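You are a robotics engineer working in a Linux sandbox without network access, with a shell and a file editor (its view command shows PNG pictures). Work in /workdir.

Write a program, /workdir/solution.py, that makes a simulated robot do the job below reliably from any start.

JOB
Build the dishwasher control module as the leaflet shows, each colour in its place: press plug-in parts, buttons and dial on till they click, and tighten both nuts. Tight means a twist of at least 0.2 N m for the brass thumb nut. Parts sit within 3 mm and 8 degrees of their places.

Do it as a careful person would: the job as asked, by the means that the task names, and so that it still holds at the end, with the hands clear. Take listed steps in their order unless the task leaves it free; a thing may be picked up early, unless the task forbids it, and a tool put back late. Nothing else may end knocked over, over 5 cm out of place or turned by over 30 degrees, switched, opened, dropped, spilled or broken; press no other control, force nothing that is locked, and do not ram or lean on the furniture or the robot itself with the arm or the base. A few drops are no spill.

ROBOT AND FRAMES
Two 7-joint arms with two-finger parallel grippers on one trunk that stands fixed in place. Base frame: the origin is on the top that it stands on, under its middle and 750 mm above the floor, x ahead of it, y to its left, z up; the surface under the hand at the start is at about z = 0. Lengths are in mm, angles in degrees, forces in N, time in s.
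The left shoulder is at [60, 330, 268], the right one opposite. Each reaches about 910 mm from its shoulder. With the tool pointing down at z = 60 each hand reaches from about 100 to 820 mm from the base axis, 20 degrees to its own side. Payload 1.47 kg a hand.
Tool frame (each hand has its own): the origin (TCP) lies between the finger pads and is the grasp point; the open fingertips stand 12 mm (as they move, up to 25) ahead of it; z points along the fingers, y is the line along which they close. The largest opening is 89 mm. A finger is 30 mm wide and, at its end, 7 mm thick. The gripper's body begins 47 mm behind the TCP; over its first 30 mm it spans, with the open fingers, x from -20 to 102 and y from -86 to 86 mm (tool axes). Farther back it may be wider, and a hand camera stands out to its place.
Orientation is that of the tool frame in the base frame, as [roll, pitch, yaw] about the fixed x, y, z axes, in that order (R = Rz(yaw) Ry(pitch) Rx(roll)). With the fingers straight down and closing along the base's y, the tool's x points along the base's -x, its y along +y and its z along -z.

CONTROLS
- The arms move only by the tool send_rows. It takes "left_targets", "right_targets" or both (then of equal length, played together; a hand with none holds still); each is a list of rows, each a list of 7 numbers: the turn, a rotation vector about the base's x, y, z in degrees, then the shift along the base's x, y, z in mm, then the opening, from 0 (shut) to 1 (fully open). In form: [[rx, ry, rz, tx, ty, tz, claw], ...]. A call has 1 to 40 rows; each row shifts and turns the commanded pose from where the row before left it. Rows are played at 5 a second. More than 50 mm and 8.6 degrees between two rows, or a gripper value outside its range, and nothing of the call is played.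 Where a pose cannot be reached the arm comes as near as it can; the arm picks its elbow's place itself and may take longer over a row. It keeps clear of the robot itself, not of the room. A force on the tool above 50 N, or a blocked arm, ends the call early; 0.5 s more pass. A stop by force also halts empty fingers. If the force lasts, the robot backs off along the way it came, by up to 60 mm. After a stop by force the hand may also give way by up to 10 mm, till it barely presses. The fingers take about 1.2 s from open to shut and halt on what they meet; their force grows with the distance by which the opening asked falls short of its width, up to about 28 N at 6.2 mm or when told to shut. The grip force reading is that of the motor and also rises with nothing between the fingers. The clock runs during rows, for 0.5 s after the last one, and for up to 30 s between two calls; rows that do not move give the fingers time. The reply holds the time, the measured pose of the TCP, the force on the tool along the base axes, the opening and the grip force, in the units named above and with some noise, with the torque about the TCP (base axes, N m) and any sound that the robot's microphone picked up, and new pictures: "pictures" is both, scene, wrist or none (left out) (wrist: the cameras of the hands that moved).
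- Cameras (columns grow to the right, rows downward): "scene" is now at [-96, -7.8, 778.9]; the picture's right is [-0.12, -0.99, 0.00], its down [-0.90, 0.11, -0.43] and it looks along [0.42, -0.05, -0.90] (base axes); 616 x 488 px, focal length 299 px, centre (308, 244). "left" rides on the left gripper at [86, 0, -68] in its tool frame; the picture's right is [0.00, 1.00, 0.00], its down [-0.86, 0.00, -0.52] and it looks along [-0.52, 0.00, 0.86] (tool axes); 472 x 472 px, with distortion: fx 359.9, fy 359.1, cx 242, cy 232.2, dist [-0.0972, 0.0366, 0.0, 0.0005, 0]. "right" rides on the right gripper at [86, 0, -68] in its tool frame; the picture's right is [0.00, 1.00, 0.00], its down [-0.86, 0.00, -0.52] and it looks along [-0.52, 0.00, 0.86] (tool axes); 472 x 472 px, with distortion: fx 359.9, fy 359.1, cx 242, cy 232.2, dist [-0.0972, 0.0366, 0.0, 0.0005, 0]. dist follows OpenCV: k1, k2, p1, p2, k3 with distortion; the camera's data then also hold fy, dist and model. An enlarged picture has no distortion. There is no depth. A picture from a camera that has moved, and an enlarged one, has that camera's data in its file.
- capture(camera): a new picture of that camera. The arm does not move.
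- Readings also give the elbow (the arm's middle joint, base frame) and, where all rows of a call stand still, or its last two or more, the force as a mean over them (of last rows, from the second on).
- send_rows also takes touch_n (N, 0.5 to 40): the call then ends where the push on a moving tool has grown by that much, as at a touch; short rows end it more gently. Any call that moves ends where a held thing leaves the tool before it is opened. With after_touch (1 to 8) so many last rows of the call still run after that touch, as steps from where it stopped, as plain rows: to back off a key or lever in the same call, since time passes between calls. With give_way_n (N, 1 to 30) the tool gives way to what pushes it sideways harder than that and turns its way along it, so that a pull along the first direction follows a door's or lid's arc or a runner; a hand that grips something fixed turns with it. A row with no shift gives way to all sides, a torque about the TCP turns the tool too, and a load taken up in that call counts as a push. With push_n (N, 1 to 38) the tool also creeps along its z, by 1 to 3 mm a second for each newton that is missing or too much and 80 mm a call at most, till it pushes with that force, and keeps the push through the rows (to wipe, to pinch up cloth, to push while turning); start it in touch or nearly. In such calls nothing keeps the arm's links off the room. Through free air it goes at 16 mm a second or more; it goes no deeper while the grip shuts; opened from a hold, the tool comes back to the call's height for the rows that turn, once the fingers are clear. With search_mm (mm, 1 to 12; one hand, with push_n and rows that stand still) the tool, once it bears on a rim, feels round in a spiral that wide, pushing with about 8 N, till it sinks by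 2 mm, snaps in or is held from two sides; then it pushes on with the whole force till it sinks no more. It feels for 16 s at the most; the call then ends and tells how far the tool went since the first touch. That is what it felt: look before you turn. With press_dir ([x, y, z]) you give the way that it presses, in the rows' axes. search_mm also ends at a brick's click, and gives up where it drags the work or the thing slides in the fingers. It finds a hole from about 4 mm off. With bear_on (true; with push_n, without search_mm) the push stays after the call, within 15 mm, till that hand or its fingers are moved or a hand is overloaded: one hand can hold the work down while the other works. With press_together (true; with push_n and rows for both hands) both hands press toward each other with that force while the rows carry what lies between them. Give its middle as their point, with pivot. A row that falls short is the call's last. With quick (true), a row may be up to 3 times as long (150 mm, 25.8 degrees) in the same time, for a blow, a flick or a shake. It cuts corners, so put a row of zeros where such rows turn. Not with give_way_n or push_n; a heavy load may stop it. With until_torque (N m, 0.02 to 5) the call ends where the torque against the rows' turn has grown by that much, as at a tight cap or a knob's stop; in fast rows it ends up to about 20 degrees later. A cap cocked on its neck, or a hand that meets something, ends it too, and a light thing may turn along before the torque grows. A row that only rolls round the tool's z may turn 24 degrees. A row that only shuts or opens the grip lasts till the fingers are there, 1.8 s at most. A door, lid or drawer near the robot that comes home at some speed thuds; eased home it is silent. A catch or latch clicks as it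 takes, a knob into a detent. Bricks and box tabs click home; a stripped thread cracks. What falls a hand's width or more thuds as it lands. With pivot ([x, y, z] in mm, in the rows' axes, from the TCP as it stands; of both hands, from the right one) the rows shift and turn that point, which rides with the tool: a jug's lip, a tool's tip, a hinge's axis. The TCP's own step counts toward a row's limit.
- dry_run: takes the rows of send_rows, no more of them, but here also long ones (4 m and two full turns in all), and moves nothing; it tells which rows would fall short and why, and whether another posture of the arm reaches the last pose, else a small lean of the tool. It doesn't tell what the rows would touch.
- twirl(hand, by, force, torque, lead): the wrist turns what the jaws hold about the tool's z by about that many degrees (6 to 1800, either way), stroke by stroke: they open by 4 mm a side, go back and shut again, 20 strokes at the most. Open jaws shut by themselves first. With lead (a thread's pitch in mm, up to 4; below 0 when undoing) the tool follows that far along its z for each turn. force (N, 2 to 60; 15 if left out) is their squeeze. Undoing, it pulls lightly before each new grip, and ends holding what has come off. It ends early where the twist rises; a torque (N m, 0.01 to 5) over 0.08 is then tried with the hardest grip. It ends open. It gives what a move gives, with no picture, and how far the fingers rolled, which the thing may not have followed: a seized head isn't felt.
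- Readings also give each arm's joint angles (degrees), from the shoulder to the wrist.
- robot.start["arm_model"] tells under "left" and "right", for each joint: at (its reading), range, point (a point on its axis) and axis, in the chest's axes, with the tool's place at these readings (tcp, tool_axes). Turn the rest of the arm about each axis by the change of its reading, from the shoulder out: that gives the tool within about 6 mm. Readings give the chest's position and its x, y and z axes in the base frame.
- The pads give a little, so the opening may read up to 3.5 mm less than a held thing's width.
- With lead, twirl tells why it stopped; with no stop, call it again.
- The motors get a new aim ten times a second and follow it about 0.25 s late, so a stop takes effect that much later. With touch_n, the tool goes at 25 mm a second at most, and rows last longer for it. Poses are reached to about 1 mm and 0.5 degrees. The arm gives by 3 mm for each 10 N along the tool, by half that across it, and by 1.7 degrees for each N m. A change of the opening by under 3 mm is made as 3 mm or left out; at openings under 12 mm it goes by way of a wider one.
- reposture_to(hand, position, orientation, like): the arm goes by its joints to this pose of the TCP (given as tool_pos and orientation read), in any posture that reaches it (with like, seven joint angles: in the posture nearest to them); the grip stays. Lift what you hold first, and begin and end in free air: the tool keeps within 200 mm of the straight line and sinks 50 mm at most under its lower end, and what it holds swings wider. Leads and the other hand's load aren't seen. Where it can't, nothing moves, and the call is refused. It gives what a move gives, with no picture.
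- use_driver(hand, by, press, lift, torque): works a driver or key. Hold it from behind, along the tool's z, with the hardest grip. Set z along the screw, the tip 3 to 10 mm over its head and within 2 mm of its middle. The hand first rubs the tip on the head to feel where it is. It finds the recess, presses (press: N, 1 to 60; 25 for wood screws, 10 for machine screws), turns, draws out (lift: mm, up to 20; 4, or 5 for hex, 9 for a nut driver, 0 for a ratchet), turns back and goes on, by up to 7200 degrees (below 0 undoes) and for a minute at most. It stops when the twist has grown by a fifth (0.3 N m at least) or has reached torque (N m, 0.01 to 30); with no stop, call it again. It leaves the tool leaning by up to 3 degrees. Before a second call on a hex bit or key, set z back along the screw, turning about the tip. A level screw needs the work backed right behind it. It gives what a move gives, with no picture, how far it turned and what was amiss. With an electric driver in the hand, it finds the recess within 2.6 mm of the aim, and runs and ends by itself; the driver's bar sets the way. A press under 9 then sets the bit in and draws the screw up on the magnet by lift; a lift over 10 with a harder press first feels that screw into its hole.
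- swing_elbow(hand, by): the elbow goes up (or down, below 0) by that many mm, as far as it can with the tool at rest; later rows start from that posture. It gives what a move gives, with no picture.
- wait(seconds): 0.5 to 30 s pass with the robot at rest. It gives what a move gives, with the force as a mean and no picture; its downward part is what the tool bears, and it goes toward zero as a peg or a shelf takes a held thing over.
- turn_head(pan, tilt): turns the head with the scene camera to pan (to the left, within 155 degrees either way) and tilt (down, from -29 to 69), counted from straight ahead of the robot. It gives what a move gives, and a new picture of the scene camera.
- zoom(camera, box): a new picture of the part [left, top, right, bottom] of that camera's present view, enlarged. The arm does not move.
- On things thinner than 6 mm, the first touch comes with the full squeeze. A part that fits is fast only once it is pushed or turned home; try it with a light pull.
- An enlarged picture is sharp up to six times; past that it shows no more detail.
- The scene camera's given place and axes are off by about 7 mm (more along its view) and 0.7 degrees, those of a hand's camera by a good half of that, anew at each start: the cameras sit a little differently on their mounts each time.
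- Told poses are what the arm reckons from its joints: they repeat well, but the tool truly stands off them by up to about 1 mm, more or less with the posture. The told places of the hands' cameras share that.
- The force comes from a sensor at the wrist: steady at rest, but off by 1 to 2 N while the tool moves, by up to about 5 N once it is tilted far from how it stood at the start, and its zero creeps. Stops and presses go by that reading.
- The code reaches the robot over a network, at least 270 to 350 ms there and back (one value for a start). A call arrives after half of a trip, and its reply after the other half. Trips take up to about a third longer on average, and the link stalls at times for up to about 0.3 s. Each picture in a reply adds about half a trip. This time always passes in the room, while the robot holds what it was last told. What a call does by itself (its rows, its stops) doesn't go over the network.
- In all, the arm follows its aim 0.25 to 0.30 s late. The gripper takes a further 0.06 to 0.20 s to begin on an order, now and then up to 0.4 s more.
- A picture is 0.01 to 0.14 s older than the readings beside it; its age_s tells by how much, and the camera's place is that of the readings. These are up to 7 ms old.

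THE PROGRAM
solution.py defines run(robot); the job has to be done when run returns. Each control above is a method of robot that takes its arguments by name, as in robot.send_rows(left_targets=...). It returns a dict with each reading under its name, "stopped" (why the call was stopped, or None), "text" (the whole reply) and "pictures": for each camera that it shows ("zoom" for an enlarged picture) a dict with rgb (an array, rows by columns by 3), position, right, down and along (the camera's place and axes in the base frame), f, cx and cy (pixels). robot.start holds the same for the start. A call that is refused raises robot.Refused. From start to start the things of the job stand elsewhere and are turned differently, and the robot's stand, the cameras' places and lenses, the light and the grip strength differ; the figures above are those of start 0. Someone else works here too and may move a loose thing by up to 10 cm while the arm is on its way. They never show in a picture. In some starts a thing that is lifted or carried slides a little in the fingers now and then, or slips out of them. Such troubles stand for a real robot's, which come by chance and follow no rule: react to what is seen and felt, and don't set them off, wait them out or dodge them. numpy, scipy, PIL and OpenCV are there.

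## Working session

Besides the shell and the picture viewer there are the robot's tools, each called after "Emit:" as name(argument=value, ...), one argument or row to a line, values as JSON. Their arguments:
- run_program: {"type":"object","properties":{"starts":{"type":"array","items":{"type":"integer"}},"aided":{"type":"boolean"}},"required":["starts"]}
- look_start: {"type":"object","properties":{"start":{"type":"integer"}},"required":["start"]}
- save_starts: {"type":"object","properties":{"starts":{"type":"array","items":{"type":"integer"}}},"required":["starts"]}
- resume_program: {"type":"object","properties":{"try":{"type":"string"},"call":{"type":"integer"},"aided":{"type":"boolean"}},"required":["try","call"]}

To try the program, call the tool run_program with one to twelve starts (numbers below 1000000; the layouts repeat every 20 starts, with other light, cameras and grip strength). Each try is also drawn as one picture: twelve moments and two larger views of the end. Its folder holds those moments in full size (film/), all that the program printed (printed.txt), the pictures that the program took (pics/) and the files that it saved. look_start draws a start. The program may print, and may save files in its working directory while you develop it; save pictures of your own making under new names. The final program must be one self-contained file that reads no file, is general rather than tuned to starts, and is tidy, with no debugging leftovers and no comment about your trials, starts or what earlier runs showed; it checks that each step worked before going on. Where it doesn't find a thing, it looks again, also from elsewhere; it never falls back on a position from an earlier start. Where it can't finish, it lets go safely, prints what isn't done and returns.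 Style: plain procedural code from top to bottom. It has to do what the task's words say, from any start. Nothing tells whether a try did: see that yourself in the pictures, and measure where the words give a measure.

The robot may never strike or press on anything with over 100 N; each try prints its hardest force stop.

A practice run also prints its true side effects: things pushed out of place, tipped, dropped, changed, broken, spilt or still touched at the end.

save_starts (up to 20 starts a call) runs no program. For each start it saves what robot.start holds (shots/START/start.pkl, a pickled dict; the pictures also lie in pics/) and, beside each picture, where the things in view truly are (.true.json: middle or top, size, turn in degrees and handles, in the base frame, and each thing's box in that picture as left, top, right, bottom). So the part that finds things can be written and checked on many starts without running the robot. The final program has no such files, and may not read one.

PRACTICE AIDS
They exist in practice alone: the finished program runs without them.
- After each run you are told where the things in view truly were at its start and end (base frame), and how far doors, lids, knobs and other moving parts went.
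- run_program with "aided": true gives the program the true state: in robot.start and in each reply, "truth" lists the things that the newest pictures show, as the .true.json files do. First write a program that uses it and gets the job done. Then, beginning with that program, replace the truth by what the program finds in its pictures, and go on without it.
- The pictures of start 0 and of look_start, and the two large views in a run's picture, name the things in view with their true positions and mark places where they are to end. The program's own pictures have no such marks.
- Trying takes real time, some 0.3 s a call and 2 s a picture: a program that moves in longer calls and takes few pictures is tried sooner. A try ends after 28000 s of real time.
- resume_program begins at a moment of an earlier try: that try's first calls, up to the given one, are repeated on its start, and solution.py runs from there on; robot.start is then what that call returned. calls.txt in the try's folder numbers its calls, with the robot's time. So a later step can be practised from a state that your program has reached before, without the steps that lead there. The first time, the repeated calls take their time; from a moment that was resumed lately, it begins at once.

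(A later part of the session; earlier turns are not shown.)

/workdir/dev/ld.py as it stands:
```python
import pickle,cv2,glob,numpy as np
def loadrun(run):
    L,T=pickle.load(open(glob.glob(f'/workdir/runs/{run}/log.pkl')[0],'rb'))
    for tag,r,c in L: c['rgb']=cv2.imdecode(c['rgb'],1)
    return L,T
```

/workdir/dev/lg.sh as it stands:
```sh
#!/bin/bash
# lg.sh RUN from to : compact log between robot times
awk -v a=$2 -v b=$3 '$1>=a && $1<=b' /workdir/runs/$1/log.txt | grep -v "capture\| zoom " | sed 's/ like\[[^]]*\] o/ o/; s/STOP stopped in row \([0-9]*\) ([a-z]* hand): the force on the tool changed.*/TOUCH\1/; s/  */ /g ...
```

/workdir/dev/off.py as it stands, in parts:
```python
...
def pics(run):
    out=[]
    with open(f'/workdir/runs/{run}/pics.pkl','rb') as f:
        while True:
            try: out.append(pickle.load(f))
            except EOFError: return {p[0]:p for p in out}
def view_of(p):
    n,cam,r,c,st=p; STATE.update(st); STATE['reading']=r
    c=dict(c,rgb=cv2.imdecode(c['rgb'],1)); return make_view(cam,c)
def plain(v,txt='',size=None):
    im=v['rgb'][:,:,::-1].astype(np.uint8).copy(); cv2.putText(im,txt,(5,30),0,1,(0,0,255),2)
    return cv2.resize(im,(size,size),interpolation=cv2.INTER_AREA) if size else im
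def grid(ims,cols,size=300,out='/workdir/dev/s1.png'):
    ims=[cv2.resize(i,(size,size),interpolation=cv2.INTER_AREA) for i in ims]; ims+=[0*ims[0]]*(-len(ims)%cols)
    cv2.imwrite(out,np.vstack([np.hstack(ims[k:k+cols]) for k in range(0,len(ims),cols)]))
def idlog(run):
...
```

Emit:
run_program(
  starts=[1,2,3,5,6,8,9,10,12,15,16,19],
)

```text
start 1: the program ran to its end; ended at 1159 s after 597 calls; force stops 0; side effects: none; picture: runs/018_start1/film.png
truly, at the start (base frame, mm): control housing middle [258.0, -117.0, 30.0], turned -17.0 degrees; green circuit board middle [222.0, 297.0, 30.0], turned -89.0 degrees; control fascia middle [269.0, -463.0, 29.0], turned -93.0 degrees; plug-in relay middle [356.0, 473.0, 8.0], turned 46.0 degrees; plug-in relay middle [318.0, 352.0, 19.0], turned -89.0 degrees; plug-in relay middle [312.0, 288.0, 16.0], turned 79.0 degrees; round board fuse middle [321.0, 248.0, 17.0], turned -89.0 degrees; round board fuse middle [322.0, 196.0, 17.0], turned -89.0 degrees; timer display middle [365.0, 397.0, 19.0], turned -89.0 degrees; board buzzer middle [367.0, 331.0, 17.0], turned -89.0 degrees; white coding plug middle [370.0, 193.0, 17.0], turned -89.0 degrees; blue coding plug middle [349.0, 272.0, 14.0], turned 61.0 degrees; yellow coding plug middle [369.0, 237.0, 17.0], turned -89.0 degrees; brass thumb nut middle [420.0, -376.0, 16.0], turned -93.0 degrees; cycle dial middle [412.0, -554.0, 17.0], turned -91.0 degrees; control module leaflet middle [545.0, -52.0, 133.0], turned -92.0 degrees
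truly, at the end (base frame, mm): control housing middle [258.0, -117.0, 30.0], turned -17.0 degrees; green circuit board middle [258.0, -117.0, 40.0], turned -17.0 degrees; control fascia middle [269.0, -463.0, 29.0], turned -93.0 degrees; plug-in relay middle [201.0, -56.0, 33.0], turned 163.0 degrees; plug-in relay middle [170.0, 70.0, 8.0], turned -90.0 degrees; plug-in relay middle [312.0, 288.0, 16.0], turned 79.0 degrees; round board fuse middle [260.0, 40.0, 6.0], turned -119.0 degrees; round board fuse middle [214.0, -104.0, 31.0], turned -135.0 degrees; timer display middle [365.0, 397.0, 19.0], turned -89.0 degrees; board buzzer middle [367.0, 331.0, 17.0], turned -89.0 degrees; white coding plug middle [231.0, -71.0, 32.0], turned 164.0 degrees; blue coding plug middle [349.0, 272.0, 14.0], turned 61.0 degrees; yellow coding plug middle [369.0, 237.0, 17.0], turned -89.0 degrees; brass thumb nut middle [420.0, -376.0, 16.0], turned -93.0 degrees; brass thumb nut middle [384.0, -455.0, 16.0], turned -9.0 degrees; blue button cap middle [380.0, -591.0, 15.0], turned 3.0 degrees
257 Setback: the fuse slipped out of the fingers
342 Setback: the fingers didn't get hold of the fuse
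508 Setback: the relay slipped out of the fingers
728 Setback: the white plug slipped out of the fingers
834 Setback: the fingers didn't get hold of the white plug
943 Setback: the fingers didn't get hold of the white plug
1050 Setback: the fingers didn't get hold of the white plug
1159 Setback: the fingers didn't get hold of the white plug

start 2: the program ran to its end; ended at 1106 s after 612 calls; force stops 0; side effects: none; picture: runs/018_start2/film.png
truly, at the start (base frame, mm): control housing middle [247.0, -158.0, 30.0], turned -175.0 degrees; green circuit board middle [251.0, 290.0, 30.0], turned -90.0 degrees; control fascia middle [274.0, -471.0, 29.0], turned -93.0 degrees; plug-in relay middle [349.0, 394.0, 19.0], turned -90.0 degrees; plug-in relay middle [397.0, 359.0, 16.0], turned -48.0 degrees; plug-in relay middle [356.0, 282.0, 16.0], turned -155.0 degrees; round board fuse middle [349.0, 238.0, 17.0], turned -90.0 degrees; round board fuse middle [365.0, 173.0, 14.0], turned 161.0 degrees; timer display middle [321.0, 477.0, 11.0], turned -83.0 degrees; board buzzer middle [397.0, 320.0, 17.0], turned -90.0 degrees; white coding plug middle [397.0, 182.0, 17.0], turned -90.0 degrees; blue coding plug middle [475.0, 312.0, 6.0], turned 163.0 degrees; yellow coding plug middle [397.0, 226.0, 17.0], turned -90.0 degrees; brass thumb nut middle [426.0, -479.0, 16.0], turned 0.0 degrees; green button cap middle [427.0, -283.0, 7.0], turned 135.0 degrees; cycle dial middle [412.0, -580.0, 17.0], turned -93.0 degrees
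truly, at the end (base frame, mm): control housing middle [247.0, -158.0, 30.0], turned -175.0 degrees; green circuit board middle [247.0, -158.0, 40.0], turned -175.0 degrees; control fascia middle [274.0, -471.0, 29.0], turned -93.0 degrees; plug-in relay middle [288.0, -196.0, 33.0], turned -175.0 degrees; plug-in relay middle [397.0, 359.0, 16.0], turned -48.0 degrees; plug-in relay middle [356.0, 282.0, 16.0], turned -155.0 degrees; round board fuse middle [349.0, 238.0, 17.0], turned -90.0 degrees; round board fuse middle [364.0, 172.0, 14.0], turned -125.0 degrees; board buzzer middle [199.0, -162.0, 31.0], turned -30.0 degrees; white coding plug middle [219.0, -202.0, 31.0], turned 4.0 degrees; blue coding plug middle [475.0, 312.0, 6.0], turned 163.0 degrees; yellow coding plug middle [397.0, 226.0, 17.0], turned -90.0 degrees; brass thumb nut middle [425.0, -432.0, 16.0], turned 85.0 degrees; brass thumb nut middle [426.0, -479.0, 16.0], turned 0.0 degrees; blue button cap middle [375.0, -556.0, 15.0], turned -93.0 degrees; white button cap middle [240.0, -301.0, 7.0], turned -98.0 degrees
truly, parts that move: spray bottle trigger turns from 0 (shut) to 20 (open) degrees: -0 at the start, -0 to -0 on the way, -0 at the end
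269 Setback: the white plug slipped out of the fingers
469 Setback: the buzzer slipped out of the fingers
616 Setback: the buzzer slipped out of the fingers
916 Setback: the relay slipped out of the fingers

start 3: the program ran to its end; ended at 1294 s after 667 calls; force stops 0; side effects: none; picture: runs/018_start3/film.png
truly, at the start (base frame, mm): control housing middle [218.0, -85.0, 30.0], turned -93.0 degrees; green circuit board middle [251.0, 290.0, 30.0], turned -90.0 degrees; control fascia middle [259.0, -455.0, 29.0], turned -90.0 degrees; plug-in relay middle [314.0, 463.0, 8.0], turned 164.0 degrees; plug-in relay middle [349.0, 342.0, 19.0], turned -90.0 degrees; plug-in relay middle [477.0, 303.0, 8.0], turned -97.0 degrees; round board fuse middle [333.0, 252.0, 14.0], turned 28.0 degrees; round board fuse middle [371.0, 198.0, 14.0], turned 118.0 degrees; timer display middle [386.0, 381.0, 19.0], turned 83.0 degrees; board buzzer middle [397.0, 320.0, 17.0], turned -90.0 degrees; white coding plug middle [379.0, 173.0, 14.0], turned -178.0 degrees; blue coding plug middle [143.0, 271.0, 6.0], turned -146.0 degrees; yellow coding plug middle [346.0, 171.0, 14.0], turned -162.0 degrees; brass thumb nut middle [428.0, -231.0, 8.0], turned 119.0 degrees; brass thumb nut middle [404.0, -329.0, 16.0], turned -87.0 degrees; blue button cap middle [399.0, -480.0, 15.0], turned -176.0 degrees
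truly, at the end (base frame, mm): control housing middle [218.0, -85.0, 30.0], turned -93.0 degrees; green circuit board middle [217.0, -85.0, 40.0], turned -93.0 degrees; control fascia middle [259.0, -455.0, 29.0], turned -90.0 degrees; plug-in relay middle [349.0, 342.0, 19.0], turned -90.0 degrees; plug-in relay middle [477.0, 303.0, 8.0], turned -97.0 degrees; round board fuse middle [221.0, -9.0, 31.0], turned -56.0 degrees; round board fuse middle [370.0, 198.0, 14.0], turned -175.0 degrees; timer display middle [386.0, 381.0, 19.0], turned 83.0 degrees; board buzzer middle [203.0, -203.0, 29.0], turned -65.0 degrees; white coding plug middle [379.0, 173.0, 14.0], turned -178.0 degrees; blue coding plug middle [143.0, 271.0, 6.0], turned -146.0 degrees; yellow coding plug middle [255.0, -171.0, 31.0], turned -93.0 degrees; brass thumb nut middle [428.0, -231.0, 8.0], turned 119.0 degrees; brass thumb nut middle [404.0, -329.0, 16.0], turned -87.0 degrees; blue button cap middle [399.0, -480.0, 15.0], turned -176.0 degrees; white button cap middle [359.0, -415.0, 15.0], turned -39.0 degrees
240 Setback: the yellow plug can't be reached
396 Setback: the yellow plug slipped out of the fingers
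644 Setback: the fuse slipped out of the fingers
802 Setback: the buzzer slipped out of the fingers
975 Setback: the fingers didn't get hold of the buzzer
975 Setback: the buzzer can't be reached
1293 Setback: the fingers didn't get hold of the buzzer

start 5: the program ran to its end; ended at 662 s after 340 calls; force stops 16, the hardest at 68 N; side effects: none; picture: runs/018_start5/film.png
truly, at the start (base frame, mm): control housing middle [274.0, -156.0, 30.0], turned 171.0 degrees; green circuit board middle [236.0, 287.0, 30.0], turned -91.0 degrees; control fascia middle [259.0, -470.0, 29.0], turned -90.0 degrees; plug-in relay middle [350.0, 456.0, 8.0], turned 92.0 degrees; plug-in relay middle [328.0, 350.0, 16.0], turned 84.0 degrees; plug-in relay middle [354.0, 284.0, 16.0], turned 92.0 degrees; round board fuse middle [330.0, 216.0, 14.0], turned 106.0 degrees; round board fuse middle [333.0, 183.0, 17.0], turned -91.0 degrees; timer display middle [383.0, 382.0, 19.0], turned -91.0 degrees; board buzzer middle [400.0, 328.0, 17.0], turned 36.0 degrees; white coding plug middle [381.0, 178.0, 17.0], turned -91.0 degrees; blue coding plug middle [382.0, 266.0, 17.0], turned -91.0 degrees; yellow coding plug middle [378.0, 209.0, 14.0], turned -85.0 degrees; brass thumb nut middle [404.0, -350.0, 16.0], turned -25.0 degrees; brass thumb nut middle [405.0, -436.0, 16.0], turned -90.0 degrees; red button cap middle [380.0, -504.0, 15.0], turned -99.0 degrees
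truly, at the end (base frame, mm): control housing middle [274.0, -156.0, 30.0], turned 171.0 degrees; green circuit board middle [274.0, -155.0, 40.0], turned 171.0 degrees; control fascia middle [275.0, -157.0, 45.0], turned 171.0 degrees; plug-in relay middle [350.0, 456.0, 8.0], turned 92.0 degrees; plug-in relay middle [328.0, 350.0, 16.0], turned 84.0 degrees; plug-in relay middle [354.0, 284.0, 16.0], turned 92.0 degrees; round board fuse middle [329.0, 217.0, 14.0], turned 136.0 degrees; round board fuse middle [333.0, 183.0, 17.0], turned -91.0 degrees; timer display middle [383.0, 382.0, 19.0], turned -91.0 degrees; board buzzer middle [400.0, 328.0, 17.0], turned 36.0 degrees; white coding plug middle [381.0, 178.0, 17.0], turned -91.0 degrees; blue coding plug middle [382.0, 266.0, 17.0], turned -91.0 degrees; yellow coding plug middle [378.0, 209.0, 14.0], turned -85.0 degrees; brass thumb nut middle [404.0, -350.0, 16.0], turned -25.0 degrees; brass thumb nut middle [405.0, -436.0, 16.0], turned -90.0 degrees; blue button cap middle [369.0, -127.0, 57.0], turned 37.0 degrees
311 Setback: the red cap slipped out of the fingers
478 Setback: the blue cap slipped out of the fingers
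617 Setback: the left hand didn't get where it was sent
619 Setback: the left hand was stopped on its way
622 Setback: the left hand was stopped on its way
624 Setback: the left hand was stopped on its way
626 Setback: the left hand was stopped on its way
628 Setback: the left hand was stopped on its way
630 Setback: the left hand was stopped on its way
633 Setback: the left hand didn't get where it was sent
641 Setback: the left hand was stopped on its way
644 Setback: the left hand was stopped on its way
646 Setback: the left hand was stopped on its way
648 Setback: the left hand was stopped on its way
650 Setback: the left hand was stopped on its way
652 Setback: the left hand was stopped on its way
654 Setback: the left hand was stopped on its way
657 Setback: the left hand was stopped on its way
661 Not done: the dial isn't fitted; the green cap isn't fitted; the white cap isn't fitted; the nut isn't fitted; the nut isn't fitted; the relay isn't fitted; the blue plug isn't fitted; the relay isn't fitted; the white plug isn't fitted; the relay isn't fitted; the yellow plug isn't fitted; the buzzer isn't fitted; the fuse isn't fitted; the display isn't fitted; the fuse isn't fitted

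start 6: the program ran to its end; ended at 1161 s after 615 calls; force stops 0; side effects: none; picture: runs/018_start6/film.png
truly, at the start (base frame, mm): control housing middle [251.0, -55.0, 30.0], turned -18.0 degrees; green circuit board middle [251.0, 290.0, 30.0], turned -90.0 degrees; control fascia middle [260.0, -461.0, 29.0], turned -88.0 degrees; board buzzer middle [397.0, 320.0, 17.0], turned -90.0 degrees; white coding plug middle [397.0, 182.0, 17.0], turned -90.0 degrees; blue coding plug middle [468.0, 289.0, 6.0], turned 95.0 degrees; yellow coding plug middle [397.0, 226.0, 17.0], turned -90.0 degrees; brass thumb nut middle [372.0, -252.0, 8.0], turned -78.0 degrees; cycle dial middle [408.0, -556.0, 17.0], turned -88.0 degrees; control module leaflet middle [552.0, -65.0, 133.0], turned -93.0 degrees; dish sponge middle [575.0, 250.0, 16.0]; spray bottle trigger middle [542.0, -367.0, 225.0], turned to -0.0 degrees (shut 0.0, open 20.0); relay parts board middle [305.0, 290.0, 6.0], turned -90.0 degrees; spray bottle middle [578.0, -360.0, 135.0], turned 12.0 degrees
truly, at the end (base frame, mm): control housing middle [251.0, -55.0, 30.0], turned -18.0 degrees; green circuit board middle [250.0, -55.0, 40.0], turned -18.0 degrees; control fascia middle [250.0, -55.0, 45.0], turned -18.0 degrees; plug-in relay middle [349.0, 290.0, 19.0], turned -90.0 degrees; round board fuse middle [376.0, 257.0, 14.0], turned 86.0 degrees; round board fuse middle [366.0, 197.0, 14.0], turned 144.0 degrees; white coding plug middle [397.0, 182.0, 17.0], turned -90.0 degrees; blue coding plug middle [468.0, 289.0, 6.0], turned 95.0 degrees; yellow coding plug middle [397.0, 226.0, 17.0], turned -90.0 degrees; brass thumb nut middle [372.0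, -252.0, 8.0], turned -78.0 degrees; brass thumb nut middle [350.0, 69.0, 8.0], turned -4.0 degrees; blue button cap middle [419.0, -503.0, 15.0], turned -46.0 degrees; white button cap middle [178.0, -76.0, 57.0], turned 118.0 degrees; red button cap middle [205.0, -84.0, 57.0], turned 57.0 degrees; green button cap middle [232.0, -93.0, 57.0], turned 7.0 degrees; cycle dial middle [325.0, -123.0, 60.0], turned -5.0 degrees
truly, parts that move: spray bottle trigger turns from 0 (shut) to 20 (open) degrees: -0 at the start, -0 to -0 on the way, -0 at the end; pizza box left lid wing turns from 90 (shut) to 0 (open) degrees: 0 at the start, 0 to 0 on the way, 0 at the end; pizza box lid turns from 90 (shut) to 0 (open) degrees: 0 at the start, 0 to 0 on the way, 0 at the end; pizza box left back ear turns from 90 (shut) to 0 (open) degrees: 0 at the start, 0 to 0 on the way, 0 at the end; pizza box left front ear turns from 90 (shut) to 0 (open) degrees: -0 at the start, -0 to -0 on the way, -0 at the end; pizza box front wall turns from 90 (shut) to 0 (open) degrees: -0 at the start, -0 to -0 on the way, -0 at the end; pizza box left side turns from 90 (shut) to 0 (open) degrees: 0 at the start, 0 to 0 on the way, 0 at the end; pizza box inner wall turns from 90 (shut) to 0 (open) degrees: 0 at the start, 0 to 0 on the way, 0 at the end
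308 Setback: the white cap slipped out of the fingers
538 Setback: the green cap slipped out of the fingers
702 Setback: the red cap slipped out of the fingers
863 Setback: the dial slipped out of the fingers
1054 Setback: the nut slipped out of the fingers

start 8: the program ran to its end; ended at 1127 s after 589 calls; force stops 0; side effects: none; picture: runs/018_start8/film.png
truly, at the start (base frame, mm): control housing middle [273.0, -106.0, 30.0], turned -14.0 degrees; green circuit board middle [251.0, 290.0, 30.0], turned -90.0 degrees; control fascia middle [268.0, -472.0, 29.0], turned -98.0 degrees; plug-in relay middle [374.0, 414.0, 16.0], turned 1.0 degrees; plug-in relay middle [349.0, 342.0, 19.0], turned -90.0 degrees; plug-in relay middle [349.0, 290.0, 19.0], turned -90.0 degrees; round board fuse middle [349.0, 238.0, 17.0], turned -90.0 degrees; round board fuse middle [349.0, 186.0, 17.0], turned -90.0 degrees; timer display middle [374.0, 483.0, 11.0], turned -103.0 degrees; board buzzer middle [397.0, 320.0, 17.0], turned -90.0 degrees; white coding plug middle [397.0, 182.0, 17.0], turned -90.0 degrees; blue coding plug middle [480.0, 266.0, 6.0], turned -169.0 degrees; yellow coding plug middle [397.0, 226.0, 17.0], turned -90.0 degrees; brass thumb nut middle [427.0, -263.0, 8.0], turned -24.0 degrees; control module leaflet middle [565.0, -13.0, 133.0], turned -93.0 degrees; spray bottle middle [560.0, -332.0, 135.0], turned -18.0 degrees
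truly, at the end (base frame, mm): control housing middle [273.0, -106.0, 30.0], turned -14.0 degrees; green circuit board middle [273.0, -106.0, 40.0], turned -14.0 degrees; control fascia middle [268.0, -472.0, 29.0], turned -98.0 degrees; plug-in relay middle [349.0, 342.0, 19.0], turned -90.0 degrees; plug-in relay middle [349.0, 290.0, 19.0], turned -90.0 degrees; round board fuse middle [349.0, 238.0, 17.0], turned -90.0 degrees; round board fuse middle [349.0, 186.0, 17.0], turned -90.0 degrees; timer display middle [316.0, 36.0, 10.0], turned 150.0 degrees; board buzzer middle [397.0, 320.0, 17.0], turned -90.0 degrees; white coding plug middle [397.0, 182.0, 17.0], turned -90.0 degrees; blue coding plug middle [339.0, -79.0, 31.0], turned 166.0 degrees; yellow coding plug middle [397.0, 226.0, 17.0], turned -90.0 degrees; brass thumb nut middle [427.0, -263.0, 8.0], turned -24.0 degrees; brass thumb nut middle [385.0, -472.0, 16.0], turned -110.0 degrees; blue button cap middle [363.0, -563.0, 15.0], turned -98.0 degrees; white button cap middle [285.0, -300.0, 7.0], turned -148.0 degrees
truly, parts that move: spray bottle trigger turns from 0 (shut) to 20 (open) degrees: -0 at the start, -0 to -0 on the way, -0 at the end
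440 Setback: the fingers didn't get hold of the display
551 Setback: the fingers didn't get hold of the blue plug
812 Setback: the blue plug slipped out of the fingers
993 Setback: the display slipped out of the fingers

start 9: the program ran to its end; ended at 1106 s after 598 calls; force stops 0; side effects: none; picture: runs/018_start9/film.png
truly, at the start (base frame, mm): control housing middle [182.0, -88.0, 30.0], turned -75.0 degrees; green circuit board middle [201.0, 340.0, 30.0], turned -90.0 degrees; control fascia middle [233.0, -412.0, 29.0], turned -87.0 degrees; plug-in relay middle [272.0, 518.0, 8.0], turned 116.0 degrees; plug-in relay middle [299.0, 392.0, 19.0], turned -90.0 degrees; plug-in relay middle [441.0, 312.0, 8.0], turned -167.0 degrees; round board fuse middle [299.0, 288.0, 17.0], turned -90.0 degrees; round board fuse middle [299.0, 236.0, 17.0], turned -90.0 degrees; timer display middle [370.0, 532.0, 11.0], turned 130.0 degrees; board buzzer middle [347.0, 370.0, 17.0], turned -90.0 degrees; white coding plug middle [328.0, 247.0, 14.0], turned -19.0 degrees; blue coding plug middle [283.0, 328.0, 14.0], turned -150.0 degrees; yellow coding plug middle [357.0, 261.0, 14.0], turned -67.0 degrees; brass thumb nut middle [375.0, -201.0, 8.0], turned 22.0 degrees; control module leaflet middle [536.0, -5.0, 133.0], turned -88.0 degrees; spray bottle middle [536.0, -289.0, 135.0], turned 31.0 degrees
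truly, at the end (base frame, mm): control housing middle [182.0, -88.0, 30.0], turned -75.0 degrees; green circuit board middle [181.0, -88.0, 40.0], turned -75.0 degrees; control fascia middle [233.0, -412.0, 29.0], turned -87.0 degrees; plug-in relay middle [299.0, 392.0, 19.0], turned -90.0 degrees; plug-in relay middle [441.0, 312.0, 8.0], turned -167.0 degrees; round board fuse middle [299.0, 288.0, 17.0], turned -90.0 degrees; round board fuse middle [299.0, 236.0, 17.0], turned -90.0 degrees; timer display middle [370.0, 532.0, 11.0], turned 130.0 degrees; board buzzer middle [347.0, 370.0, 17.0], turned -90.0 degrees; white coding plug middle [220.0, 106.0, 6.0], turned -29.0 degrees; blue coding plug middle [283.0, 328.0, 14.0], turned -150.0 degrees; yellow coding plug middle [357.0, 261.0, 14.0], turned -67.0 degrees; control module leaflet middle [536.0, -5.0, 133.0], turned -88.0 degrees; fascia parts board middle [279.0, -410.0, 6.0], turned -87.0 degrees; spray bottle middle [536.0, -289.0, 135.0], turned 31.0 degrees
truly, parts that move: pizza box left lid wing turns from 90 (shut) to 0 (open) degrees: 0 at the start, 0 to 0 on the way, 0 at the end; pizza box lid turns from 90 (shut) to 0 (open) degrees: 0 at the start, 0 to 0 on the way, 0 at the end; spray bottle trigger turns from 0 (shut) to 20 (open) degrees: -0 at the start, -0 to -0 on the way, -0 at the end
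290 Setback: the white plug slipped out of the fingers
402 Setback: the fingers didn't get hold of the white plug
520 Setback: the fingers didn't get hold of the white plug
636 Setback: the fingers didn't get hold of the white plug
746 Setback: the fingers didn't get hold of the white plug
868 Setback: the fingers didn't get hold of the white plug
986 Setback: the fingers didn't get hold of the white plug
1106 Setback: the fingers didn't get hold of the white plug

start 10: the program ran to its end; ended at 1153 s after 573 calls; force stops 0; side effects: none; picture: runs/018_start10/film.png
truly, at the start (base frame, mm): control housing middle [257.0, -97.0, 30.0], turned 133.0 degrees; green circuit board middle [251.0, 290.0, 30.0], turned -90.0 degrees; control fascia middle [259.0, -455.0, 29.0], turned -90.0 degrees; plug-in relay middle [406.0, 396.0, 16.0], turned 110.0 degrees; plug-in relay middle [349.0, 342.0, 19.0], turned -90.0 degrees; plug-in relay middle [533.0, 291.0, 8.0], turned 78.0 degrees; round board fuse middle [361.0, 240.0, 14.0], turned -111.0 degrees; round board fuse middle [354.0, 175.0, 14.0], turned 78.0 degrees; timer display middle [333.0, 480.0, 11.0], turned 78.0 degrees; board buzzer middle [397.0, 320.0, 17.0], turned -90.0 degrees; white coding plug middle [401.0, 173.0, 14.0], turned -2.0 degrees; blue coding plug middle [471.0, 318.0, 6.0], turned 74.0 degrees; yellow coding plug middle [397.0, 226.0, 17.0], turned -90.0 degrees; brass thumb nut middle [405.0, -359.0, 16.0], turned -90.0 degrees; green button cap middle [424.0, -298.0, 7.0], turned -77.0 degrees; cycle dial middle [408.0, -568.0, 17.0], turned -95.0 degrees
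truly, at the end (base frame, mm): control housing middle [257.0, -97.0, 30.0], turned 133.0 degrees; green circuit board middle [257.0, -96.0, 40.0], turned 133.0 degrees; control fascia middle [259.0, -455.0, 29.0], turned -90.0 degrees; plug-in relay middle [381.0, 40.0, 10.0], turned -150.0 degrees; plug-in relay middle [533.0, 291.0, 8.0], turned 78.0 degrees; round board fuse middle [360.0, 240.0, 14.0], turned -165.0 degrees; round board fuse middle [353.0, 176.0, 14.0], turned 136.0 degrees; timer display middle [259.0, -37.0, 33.0], turned 133.0 degrees; board buzzer middle [224.0, -61.0, 31.0], turned -151.0 degrees; white coding plug middle [204.0, -101.0, 31.0], turned -46.0 degrees; yellow coding plug middle [185.0, -50.0, 27.0], turned -136.0 degrees; brass thumb nut middle [405.0, -359.0, 16.0], turned -90.0 degrees; brass thumb nut middle [405.0, -421.0, 16.0], turned -90.0 degrees; blue button cap middle [365.0, -533.0, 15.0], turned -90.0 degrees; white button cap middle [357.0, -440.0, 15.0], turned 83.0 degrees; red button cap middle [365.0, -481.0, 15.0], turned -90.0 degrees
truly, parts that move: pizza box left lid wing turns from 90 (shut) to 0 (open) degrees: 0 at the start, 0 to 0 on the way, 0 at the end; pizza box left front ear turns from 90 (shut) to 0 (open) degrees: -0 at the start, -0 to -0 on the way, -0 at the end; spray bottle trigger turns from 0 (shut) to 20 (open) degrees: -0 at the start, -0 to -0 on the way, -0 at the end
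248 Setback: the display slipped out of the fingers
451 Setback: the relay slipped out of the fingers
704 Setback: the white plug slipped out of the fingers
895 Setback: the buzzer slipped out of the fingers
1065 Setback: the yellow plug slipped out of the fingers
1152 Setback: the fingers didn't get hold of the yellow plug

start 12: the program ran to its end; ended at 1240 s after 654 calls; force stops 0; side effects: none; picture: runs/018_start12/film.png
truly, at the start (base frame, mm): control housing middle [221.0, -87.0, 30.0], turned 155.0 degrees; green circuit board middle [251.0, 290.0, 30.0], turned -90.0 degrees; control fascia middle [282.0, -467.0, 29.0], turned -91.0 degrees; plug-in relay middle [379.0, 480.0, 8.0], turned 139.0 degrees; plug-in relay middle [309.0, 510.0, 8.0], turned -162.0 degrees; plug-in relay middle [444.0, 308.0, 8.0], turned -169.0 degrees; round board fuse middle [349.0, 238.0, 17.0], turned -90.0 degrees; round board fuse middle [371.0, 211.0, 14.0], turned 161.0 degrees; timer display middle [306.0, 451.0, 11.0], turned -3.0 degrees; board buzzer middle [397.0, 320.0, 17.0], turned -90.0 degrees; white coding plug middle [393.0, 173.0, 14.0], turned 134.0 degrees; blue coding plug middle [509.0, 259.0, 6.0], turned -154.0 degrees; yellow coding plug middle [397.0, 226.0, 17.0], turned -90.0 degrees; cycle dial middle [424.0, -569.0, 17.0], turned -91.0 degrees; control module leaflet middle [568.0, -59.0, 133.0], turned -95.0 degrees; relay parts board middle [305.0, 290.0, 6.0], turned -90.0 degrees
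truly, at the end (base frame, mm): control housing middle [221.0, -84.0, 30.0], turned 156.0 degrees; green circuit board middle [221.0, -84.0, 40.0], turned 156.0 degrees; control fascia middle [221.0, -83.0, 45.0], turned 156.0 degrees; plug-in relay middle [444.0, 308.0, 8.0], turned -169.0 degrees; round board fuse middle [349.0, 238.0, 17.0], turned -90.0 degrees; round board fuse middle [371.0, 212.0, 14.0], turned 98.0 degrees; board buzzer middle [397.0, 320.0, 17.0], turned -90.0 degrees; white coding plug middle [393.0, 173.0, 14.0], turned 134.0 degrees; blue coding plug middle [509.0, 259.0, 6.0], turned -154.0 degrees; yellow coding plug middle [397.0, 226.0, 17.0], turned -90.0 degrees; brass thumb nut middle [316.0, -137.0, 57.0], turned -29.0 degrees; brass thumb nut middle [429.0, -435.0, 16.0], turned -91.0 degrees; blue button cap middle [387.0, -547.0, 15.0], turned -91.0 degrees; white button cap middle [295.0, -71.0, 57.0], turned -67.0 degrees; red button cap middle [388.0, -495.0, 15.0], turned -91.0 degrees; green button cap middle [403.0, -291.0, 7.0], turned 145.0 degrees
266 Setback: the fascia slipped out of the fingers
620 Setback: the white cap slipped out of the fingers
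750 Setback: the fingers didn't get hold of the white cap
786 Setback: the white cap slipped out of the fingers
962 Setback: the nut slipped out of the fingers

start 15: the program ran to its end; ended at 1114 s after 655 calls; force stops 0; side effects: none; picture: runs/018_start15/film.png
truly, at the start (base frame, mm): control housing middle [200.0, -141.0, 30.0], turned -170.0 degrees; green circuit board middle [201.0, 240.0, 30.0], turned -90.0 degrees; control fascia middle [209.0, -505.0, 29.0], turned -90.0 degrees; plug-in relay middle [319.0, 428.0, 8.0], turned -160.0 degrees; plug-in relay middle [300.0, 303.0, 16.0], turned 56.0 degrees; plug-in relay middle [299.0, 240.0, 19.0], turned -90.0 degrees; round board fuse middle [299.0, 188.0, 17.0], turned -90.0 degrees; round board fuse middle [335.0, 202.0, 14.0], turned 178.0 degrees; timer display middle [347.0, 336.0, 19.0], turned -90.0 degrees; board buzzer middle [347.0, 270.0, 17.0], turned -90.0 degrees; white coding plug middle [319.0, 163.0, 14.0], turned -173.0 degrees; blue coding plug middle [421.0, 257.0, 6.0], turned 83.0 degrees; yellow coding plug middle [347.0, 176.0, 17.0], turned -90.0 degrees; brass thumb nut middle [353.0, -286.0, 8.0], turned 36.0 degrees; brass thumb nut middle [363.0, -431.0, 16.0], turned -178.0 degrees; green button cap middle [331.0, -338.0, 7.0], turned 34.0 degrees
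truly, at the end (base frame, mm): control housing middle [200.0, -141.0, 30.0], turned -170.0 degrees; green circuit board middle [199.0, -141.0, 40.0], turned -170.0 degrees; control fascia middle [209.0, -505.0, 29.0], turned -90.0 degrees; plug-in relay middle [319.0, 428.0, 8.0], turned -160.0 degrees; plug-in relay middle [300.0, 303.0, 16.0], turned 56.0 degrees; plug-in relay middle [299.0, 240.0, 19.0], turned -90.0 degrees; round board fuse middle [299.0, 188.0, 17.0], turned -90.0 degrees; round board fuse middle [335.0, 203.0, 14.0], turned 90.0 degrees; timer display middle [151.0, -106.0, 33.0], turned 9.0 degrees; board buzzer middle [347.0, 270.0, 17.0], turned -90.0 degrees; white coding plug middle [260.0, -292.0, 6.0], turned 0.0 degrees; blue coding plug middle [421.0, 257.0, 6.0], turned 83.0 degrees; yellow coding plug middle [348.0, 176.0, 17.0], turned -90.0 degrees; brass thumb nut middle [353.0, -286.0, 8.0], turned 36.0 degrees; brass thumb nut middle [363.0, -431.0, 16.0], turned -178.0 degrees; blue button cap middle [411.0, -540.0, 9.0], turned 82.0 degrees
truly, parts that move: spray bottle trigger turns from 0 (shut) to 20 (open) degrees: -0 at the start, -0 to -0 on the way, -0 at the end
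324 Setback: the display slipped out of the fingers
654 Setback: the fingers didn't get hold of the white plug
738 Setback: the fingers didn't get hold of the white plug
845 Setback: the right hand found no way
845 Setback: the right hand found no way
845 Setback: the right hand found no way
854 Setback: the right hand found no way
854 Setback: the right hand found no way
854 Setback: the right hand found no way
854 Setback: the right hand found no way
854 Setback: the right hand found no way
854 Setback: the right hand found no way
854 Setback: the right hand found no way
976 Setback: the white plug slipped out of the fingers
1114 Not done: the white plug isn't fitted; the relay isn't fitted; the fuse isn't fitted; the relay isn't fitted; the fuse isn't fitted; the yellow plug isn't fitted; the blue plug isn't fitted; the buzzer isn't fitted; the relay isn't fitted; the fascia isn't fitted; the green cap isn't fitted; the blue cap isn't fitted; the nut isn't fitted; the white cap isn't fitted; the red cap isn't fitted; the dial isn't fitted; the nut isn't fitted

start 16: the program ran to its end; ended at 1129 s after 590 calls; force stops 0; side effects: none; picture: runs/018_start16/film.png
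truly, at the start (base frame, mm): control housing middle [222.0, -108.0, 30.0], turned -23.0 degrees; green circuit board middle [251.0, 290.0, 30.0], turned -90.0 degrees; control fascia middle [259.0, -455.0, 29.0], turned -90.0 degrees; plug-in relay middle [319.0, 466.0, 8.0], turned 84.0 degrees; plug-in relay middle [349.0, 342.0, 19.0], turned -90.0 degrees; plug-in relay middle [414.0, 266.0, 16.0], turned -96.0 degrees; round board fuse middle [349.0, 238.0, 17.0], turned -90.0 degrees; round board fuse middle [349.0, 186.0, 17.0], turned -90.0 degrees; timer display middle [365.0, 479.0, 11.0], turned -114.0 degrees; board buzzer middle [415.0, 321.0, 17.0], turned 4.0 degrees; white coding plug middle [415.0, 185.0, 14.0], turned 169.0 degrees; blue coding plug middle [487.0, 258.0, 6.0], turned -179.0 degrees; yellow coding plug middle [383.0, 219.0, 14.0], turned -128.0 degrees; brass thumb nut middle [404.0, -338.0, 16.0], turned -24.0 degrees; brass thumb nut middle [421.0, -257.0, 8.0], turned -65.0 degrees; blue button cap middle [387.0, -629.0, 9.0], turned 16.0 degrees
truly, at the end (base frame, mm): control housing middle [221.0, -104.0, 30.0], turned -24.0 degrees; green circuit board middle [220.0, -104.0, 40.0], turned -24.0 degrees; control fascia middle [220.0, -103.0, 45.0], turned -24.0 degrees; plug-in relay middle [319.0, 466.0, 8.0], turned 84.0 degrees; plug-in relay middle [349.0, 342.0, 19.0], turned -90.0 degrees; plug-in relay middle [414.0, 266.0, 16.0], turned -96.0 degrees; round board fuse middle [349.0, 238.0, 17.0], turned -90.0 degrees; round board fuse middle [349.0, 186.0, 17.0], turned -90.0 degrees; timer display middle [365.0, 479.0, 11.0], turned -114.0 degrees; board buzzer middle [415.0, 321.0, 17.0], turned 4.0 degrees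; white coding plug middle [415.0, 185.0, 14.0], turned 169.0 degrees; blue coding plug middle [487.0, 258.0, 6.0], turned -179.0 degrees; yellow coding plug middle [383.0, 219.0, 14.0], turned -128.0 degrees; brass thumb nut middle [323.0, -139.0, 57.0], turned -2.0 degrees; brass thumb nut middle [259.0, 40.0, 8.0], turned -106.0 degrees; blue button cap middle [387.0, -629.0, 9.0], turned 16.0 degrees
370 Setback: the nut slipped out of the fingers
919 Setback: the nut isn't where it was
1037 Setback: the nut slipped out of the fingers

start 19: the program ran to its end; ended at 775 s after 411 calls; force stops 1, the hardest at 50 N; side effects: none; picture: runs/018_start19/film.png
truly, at the start (base frame, mm): control housing middle [233.0, -89.0, 30.0], turned 131.0 degrees; green circuit board middle [251.0, 290.0, 30.0], turned -90.0 degrees; control fascia middle [259.0, -455.0, 29.0], turned -90.0 degrees; plug-in relay middle [374.0, 482.0, 8.0], turned 134.0 degrees; plug-in relay middle [349.0, 342.0, 19.0], turned -90.0 degrees; plug-in relay middle [349.0, 290.0, 19.0], turned -90.0 degrees; round board fuse middle [368.0, 256.0, 14.0], turned -61.0 degrees; round board fuse middle [349.0, 186.0, 17.0], turned -90.0 degrees; timer display middle [397.0, 386.0, 19.0], turned -90.0 degrees; board buzzer middle [397.0, 320.0, 17.0], turned -90.0 degrees; white coding plug middle [397.0, 182.0, 17.0], turned -90.0 degrees; blue coding plug middle [466.0, 270.0, 6.0], turned 10.0 degrees; yellow coding plug middle [417.0, 212.0, 14.0], turned 8.0 degrees; brass thumb nut middle [408.0, -473.0, 16.0], turned 40.0 degrees; brass thumb nut middle [420.0, -292.0, 8.0], turned -4.0 degrees; blue button cap middle [355.0, -549.0, 15.0], turned -11.0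 degrees
truly, at the end (base frame, mm): control housing middle [324.0, -38.0, 30.0], turned 89.0 degrees; green circuit board middle [324.0, -38.0, 40.0], turned 89.0 degrees; control fascia middle [323.0, -38.0, 45.0], turned 89.0 degrees; plug-in relay middle [349.0, 290.0, 19.0], turned -90.0 degrees; round board fuse middle [369.0, 257.0, 14.0], turned 37.0 degrees; round board fuse middle [349.0, 186.0, 17.0], turned -90.0 degrees; timer display middle [397.0, 386.0, 19.0], turned -90.0 degrees; board buzzer middle [397.0, 320.0, 17.0], turned -90.0 degrees; white coding plug middle [397.0, 182.0, 17.0], turned -90.0 degrees; blue coding plug middle [466.0, 270.0, 6.0], turned 10.0 degrees; yellow coding plug middle [417.0, 212.0, 14.0], turned 8.0 degrees; brass thumb nut middle [408.0, -473.0, 16.0], turned 40.0 degrees; brass thumb nut middle [315.0, 70.0, 61.0], turned 66.0 degrees; blue button cap middle [355.0, -549.0, 15.0], turned -11.0 degrees; white button cap middle [366.0, -352.0, 15.0], turned 136.0 degrees; red button cap middle [365.0, -481.0, 15.0], turned -90.0 degrees
336 Setback: the nut slipped out of the fingers
575 Setback: the nut slipped out of the fingers
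682 Setback: the right hand didn't get where it was sent
688 Setback: the right hand didn't get where it was sent
694 Setback: the right hand didn't get where it was sent
700 Setback: the right hand didn't get where it was sent
706 Setback: the right hand didn't get where it was sent
713 Setback: the right hand didn't get where it was sent
719 Setback: the right hand didn't get where it was sent
725 Setback: the right hand didn't get where it was sent
730 Setback: the right hand didn't get where it was sent
737 Setback: the right hand didn't get where it was sent
741 Setback: the right hand didn't get where it was sent
747 Setback: the right hand didn't get where it was sent
752 Setback: the right hand didn't get where it was sent
758 Setback: the right hand didn't get where it was sent
763 Setback: the right hand didn't get where it was sent
775 Not done: the nut isn't fitted; the red cap isn't fitted; the white cap isn't fitted; the blue cap isn't fitted; the green cap isn't fitted; the nut isn't fitted; the dial isn't fitted; the relay isn't fitted; the relay isn't fitted; the yellow plug isn't fitted; the fuse isn't fitted; the blue plug isn't fitted; the fuse isn't fitted; the buzzer isn't fitted; the white plug isn't fitted; the relay isn't fitted; the display isn't fitted
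```

```bash
cd /workdir; dev/lg.sh 018_start19 560 700 190 | grep -v "identify" | tail -60
```

```text
 593.7 #299 r repo 0 [ 340.5 -440.1 319.4] az0 t27.9 j[-31. -58. -0. 154. 16. 60. -36.] o 88.5 
 596.8 #301 r repo 0 [ 341. -659.1 319.5] az-0 t28.2 j[-58. -21. -2. 129. 27. 60. -72.] o 88.5 
 600.6 #303 r repo 0 [ 230. -659.8 340. ] az-60 t0.0 j[-64. -21. 1. 119. 0. 82. -3.] o 88.5 
 604.5 #304 l repo 0 [465.1 1.1 330. ] az-0 t36.2 j[ 45. -10. 3. 121. -35. 48. 67.] o 88.8 
 606.9 #306 l repo 0 [464.7 210.9 330.1] az-0 t36.1 j[ 21. -35. -1. 146. -20. 37. 33.] o 88.8 
 609.8 #308 l repo 0 [465.5 440.6 329.3] az0 t35.8 j[-21. -36. 1. 146. 20. 37. -32.] o 88.8 
 611.9 #310 l repo 0 [341.1 440.5 319.3] az0 t28.1 j[-30. -58. -0. 154. 16. 60. -36.] o 88.8 
 614.9 #312 l repo 0 [340.8 210.4 319.8] az0 t28.0 j[ 34. -57. -1. 153. -18. 60. 39.] o 88.8 
 617.4 #314 l repo 0 [340.7 0.3 319.3] az0 t27.9 j[ 63. -21. -2. 129. -29. 61. 73.] o 88.8 
 617.4 surety unit 0.65 0.65 [225.9 -84.4 -0.5] yaw130.8 lean0.0
 617.4 find_large unit [225.9 -84.4 -0.5] yaw130.8 lean0.0
 628.7 #316 l repo 0 [ 203.4 -126.3 244.1] az242 t15.1 j[ 71. -6. -3. 124. 14. 53. -58.] o 88.8 
 634.5 #320 l repo 0 [270.2 -98.8 244.4] az-18 t15.0 j[ 61. -6. 7. 124. -14. 53. 57.] o 88.8 
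 634.5 fit_from_two_sides nut q0.74 [148. -8.5 61.7] yaw2.3 lean2.7
 634.5 fit_from_two_sides nut q0.75 [148. -8.5 61.7] yaw3.8 lean2.5
 634.5 fit_from_two_sides nut q0.75 [148.1 -8.6 61.9] yaw-2.9 lean2.7
 634.5 fit_from_two_sides nut q0.74 [148. -8.5 61.7] yaw2.2 lean2.5
 634.5 fit_from_two_sides nut q0.75 [148.1 -8.6 61.8] yaw5.3 lean2.8
 634.5 fit_from_two_sides nut q0.75 [148.1 -8.6 61.9] yaw-2.4 lean2.7
 634.5 fit_from_two_sides nut q0.76 [148. -8.5 61.8] yaw-2.9 lean2.7
 634.5 fit_from_two_sides nut q0.74 [148. -8.5 61.8] yaw-4.2 lean2.7
 634.5 find_on_unit nut [(np.float64(0.76), [148. -8.5 61.8] yaw-2.9 lean2.7)]
 640.5 #324 l repo 0 [341.3 0.6 320.2] az-0 t27.6 j[ 57. -21. 2. 129. -26. 60. 71.] o 88.8 
 644.2 #326 l repo 0 [340.3 211. 320.3] az0 t27.7 j[ 34. -56. -1. 153. -18. 61. 39.] o 88.8 
 648.9 #329 l repo 0 [465.8 0.9 330.3] az-0 t36.0 j[ 45. -10. 2. 121. -35. 48. 67.] o 88.8 
 658.6 #334 l repo 0 [230. 660.3 340.5] az60 t0.1 j[-60. -21. -2. 119. -1. 82. -2.] o 88.8 
 660.4 #335 r repo 0 [ 340.4 -439.7 319.5] az0 t28.0 j[-30. -58. -0. 154. 16. 60. -36.] o 88.5 
 660.4 take_stock missing [] doubtful []
 660.4 plan_grip nut cost 24.7 right move gap5 [148. -8.5 80.4] az117 t0.0
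 666.1 #337 r repo 0 [147.7 -8.6 165.3] az117 t0.0 j[ 73. -22. 2. 150. 1. 52. -43.] o 88.5 
 666.1 plan_grip nut cost 23.6 right move gap5 [148.3 -9.4 80.8] az122 t0.0
 669.2 #339 r send 1 [148.2 -8.9 165.3] az117 t0.1 F[0.2, -0.6, 0.3] o 36.1 
 670.8 #340 r send 4 [147.9 -9.8 112.9] az121 t-0.2 F[0.2, -0.3, 0.3] o 36.1 
 673.1 #341 r send 7 {touch_n: 4} [148.3 -8.2 87.1] az121 t-0.1 F[0.2, -0.4, 0.7] o 36.1 
 674.7 #342 r send 4 {touch_n: 4} [148.3 -9.9 80.8] az121 t0.2 F[0.2, -0.3, 0.2] o 36.1 
 676.4 #343 r send 1 [148.5 -9.8 80.9] az121 t0.2 F[1.0, 0.4, 0.4] o 24.9 
 678.2 #344 r send 5 [148.2 -12.3 164.1] az122 t0.0 F[1.4, -1.1, -15.8] Tz0.05 o 25.2 
 678.2 plan_setting_down cost 3.2 [320. 39.6 32.8] az90 t-0.0
 680.0 #345 r repo 0 [318.8 40.4 116.8] az90 t-0.1 j[ 59. 6. -4. 130. 1. 44. -35.] o 24.9 
 681.6 #346 r send 4 [322.5 43.4 79.6] az90 t0.7 F[-8.5, -6.2, 20.2] o 24.4 
 681.6 PRINT Setback: the right hand didnt get where it was sent
 681.6 == ROUND (nut, 108, 10, 50)
 681.6 plan_setting_down cost 3.0 [319.8 39.7 32.8] az60 t-0.0
 683.3 #347 r send 3 [320.6 38.9 93.7] az90 t0.2 F[-1.8, 1.8, -12.9] o 24.4 
 685.0 #348 r repo 0 [319.8 35.7 113.9] az60 t-0.6 j[ 53. 6. 1. 130. 0. 45. -5.] o 24.9 
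 686.2 #349 r send 2 [320.1 39.9 117.7] az60 t-0.0 F[-0.4, -5.0, -16.1] o 25.2 
 687.9 #350 r send 4 [319.6 48.3 80.5] az60 t1.3 F[-7.5, -3.1, 13.1] o 24.4 
 687.9 PRINT Setback: the right hand didnt get where it was sent
 687.9 == ROUND (nut, 108, 10, 50)
 687.9 plan_setting_down cost 3.0 [319.7 39.8 32.8] az30 t-0.0
 689.5 #351 r send 3 [318.9 43.6 95.3] az60 t0.6 F[-1.6, 1.3, -12.9] Tz-0.03 o 24.9 
 691.1 #352 r repo 0 [319.8 36.7 115.6] az30 t-0.3 j[ 54. 6. 1. 130. 0. 44. 25.] o 25.5 
 692.4 #353 r send 2 [319.8 39.5 116.7] az30 t-0.3 F[0.0, -4.6, -15.7] o 25.5 
 694.0 #354 r send 4 [319.8 49.7 82.7] az31 t1.3 F[-8.1, -2.0, 16.6] o 24.9 
 694.0 PRINT Setback: the right hand didnt get where it was sent
 694.0 == ROUND (nut, 108, 10, 50)
 694.0 plan_setting_down cost 3.0 [319.6 40. 32.8] az0 t-0.0
 695.7 #355 r send 3 [319.1 45.2 94.5] az31 t0.9 F[-0.5, 3.9, -12.0] o 24.9 
 697.3 #356 r repo 0 [319.6 38.4 116.1] az-0 t-0.4 j[ 55. 6. 0. 130. 1. 44. 54.] o 25.5 
 698.6 #357 r send 2 [319. 39. 116.4] az-0 t0.3 F[0.7, -4.7, -15.8] o 25.2 
```

```bash
cd /workdir; dev/lg.sh 018_start5 585 625 190 | grep -v "identify" | tail -40
```

```text
 586.2 #294 l send 5 [350. 10.8 113. ] az90 t0.0 F[-0.1, 0.5, -0.4] o 18.0 
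 588.1 #295 l repo 0 [ 368.8 -129.4 163.3] az82 t0.7 j[ 56. 20. 1. 102. -1. 58. 139.] o 18.0 
 588.1 seated_tool [ 368.6 -129.2 78.4] az82 t0.6
 589.7 #296 l send 4 [ 368.2 -128.7 110.5] az82 t0.3 F[0.0, 0.4, 0.1] o 18.0 
 589.7 check_hold blue cap q0.70 [-0.1 0.3 0. 0. -0. 0. ] slid q0.65 [-1.6 0.3 1.9 -0. 0. -0. ]
 589.7 check_seat blue cap q0.75 [-3.5 -1.1 -0.5]
 589.7 seated_tool [ 371.9 -128.5 78.4] az81 t0.6
 592.0 #298 l send 3 [ 372.5 -128.7 92.3] az81 t0.7 F[0.3, 0.5, -0.1] o 18.0 
 593.5 #299 l send 3 {touch_n: 3} [ 371.1 -128.5 88. ] az81 t0.7 F[0.0, 0.4, 0.1] o 18.0 
 596.6 #300 l send 16 {touch_n: 3} [ 372.3 -128.2 79.2] az81 t0.7 F[0.0, 0.7, 0.9] o 18.0 TOUCH12
 599.1 #301 l send 8 {push_n: 14} [ 372.1 -128.7 78.2] az81 t0.1 F[0.0, 1.5, 14.2] o 18.0 snap 
 601.1 #302 l send 6 {push_n: 1} [ 370.5 -127.1 78.3] az81 t0.2 F[0.0, -2.1, 1.7] Tz0.03 o 18.0 
 602.4 #303 l send 1 [ 370.4 -126.5 76.8] az81 t0.3 F[0.4, 0.3, 0.3] o 24.1 
 602.4 add_to_unit DONE (blue cap, -90, -42, 50.5) clicked True
 604.2 #304 l send 5 [ 370.5 -126.2 162.6] az81 t0.2 F[0.1, 0.8, 0.2] o 24.1 
 604.2 == ROUND (dial, 92, -42, 50.5)
 604.2 plan_grip dial cost 75.8 left tip gap5 [671.6 122.4 29.1] az170 t3.0
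 607.7 #305 l send 8 [ 370.2 -126.4 319.5] az81 t0.2 F[-0.1, 0.3, 0.0] o 24.1 
 614.3 #306 l repo 0 [666.6 134. 313.7] az171 t0.1 j[ -10. 58. 85. 45. -62. 108. -151.] o 24.1 
 616.8 #307 l send 6 [673.2 121.2 158.7] az169 t3.1 F[0.2, -0.3, 5.6] Tz0.05 o 24.1 STOP stopped in row 6 (left hand): the force on the tool passed its limit at 58 
 616.8 PRINT Setback: the left hand didnt get where it was sent
 616.8 == ROUND (dial, 92, -42, 50.5)
 616.8 plan_grip dial cost 87.2 left tip gap5 [671.6 122.4 29.1] az170 t3.0
 619.2 #308 l repo 0 [671.8 117.6 154.3] az169 t4.5 j[ -13. 62. 66. 62. -51. 88. -150.] o 24.1 STOP stopped (left hand): the force on the tool passed its limit at 52 N (the re
 619.2 PRINT Setback: the left hand was stopped on its way
 619.2 == ROUND (dial, 92, -42, 50.5)
 619.2 plan_grip dial cost 87.1 left tip gap5 [671.6 122.4 29.1] az170 t3.0
 621.5 #309 l repo 0 [673. 117.3 154.6] az170 t3.7 j[ -14. 61. 65. 63. -50. 87. -150.] o 24.1 STOP stopped (left hand): the force on the tool passed its limit at 51 N (the re
 621.5 PRINT Setback: the left hand was stopped on its way
 621.5 == ROUND (dial, 92, -42, 50.5)
 621.5 plan_grip dial cost 87.1 left tip gap5 [671.6 122.4 29.1] az170 t3.0
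 623.5 #310 l repo 0 [673.6 117.1 154.7] az170 t3.7 j[ -14. 61. 66. 63. -51. 87. -150.] o 24.1 STOP stopped (left hand): the force on the tool passed its limit at 52 N (the re
 623.5 PRINT Setback: the left hand was stopped on its way
 623.5 == ROUND (dial, 92, -42, 50.5)
 623.5 plan_grip dial cost 87.0 left tip gap5 [671.6 122.4 29.1] az170 t3.0
```

```bash
cd /workdir; grep -n "identify.*dial\|take_stock\|identify.*q0.[45]" runs/018_start5/log.txt | cut -c1-150 | head -30; python3 - <<'E'
exec(open('/workdir/dev/off.py').read())
P=pics('018_start5'); L=[l for l in idlog('018_start5') if 'dial' in l[2]]
ims=[plain(view_of(P[n]),str(n)) for n,_,_ in L[:3]]
ks=[n for n in P if 'dist' in P[n][3]][:12]
ims+=[plain(view_of(P[n]),str(n)) for n in ks[:9]]
grid(ims,4,380)
E
```

```text
109:  148.6     identify [680  78] -> white plug q0.58 [670.3  80.6   8.6] yaw169.2 lean93.7 (1.3s)
111:  148.6     identify [672 134] -> dial q0.61 [672.7 122.2  18.6] yaw81.5 lean114.9 (1.3s)
122:  171.1     identify [ 400 -352] -> nut q0.58 [ 403.9 -350.8   15.7] yaw-0.0 lean0.4 (0.5s)
128:  177.9     take_stock missing [] doubtful [] (65.0s)
292:  376.8     take_stock missing [] doubtful [] (15.7s)
416:  541.9     take_stock missing [] doubtful [] (13.8s)
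```

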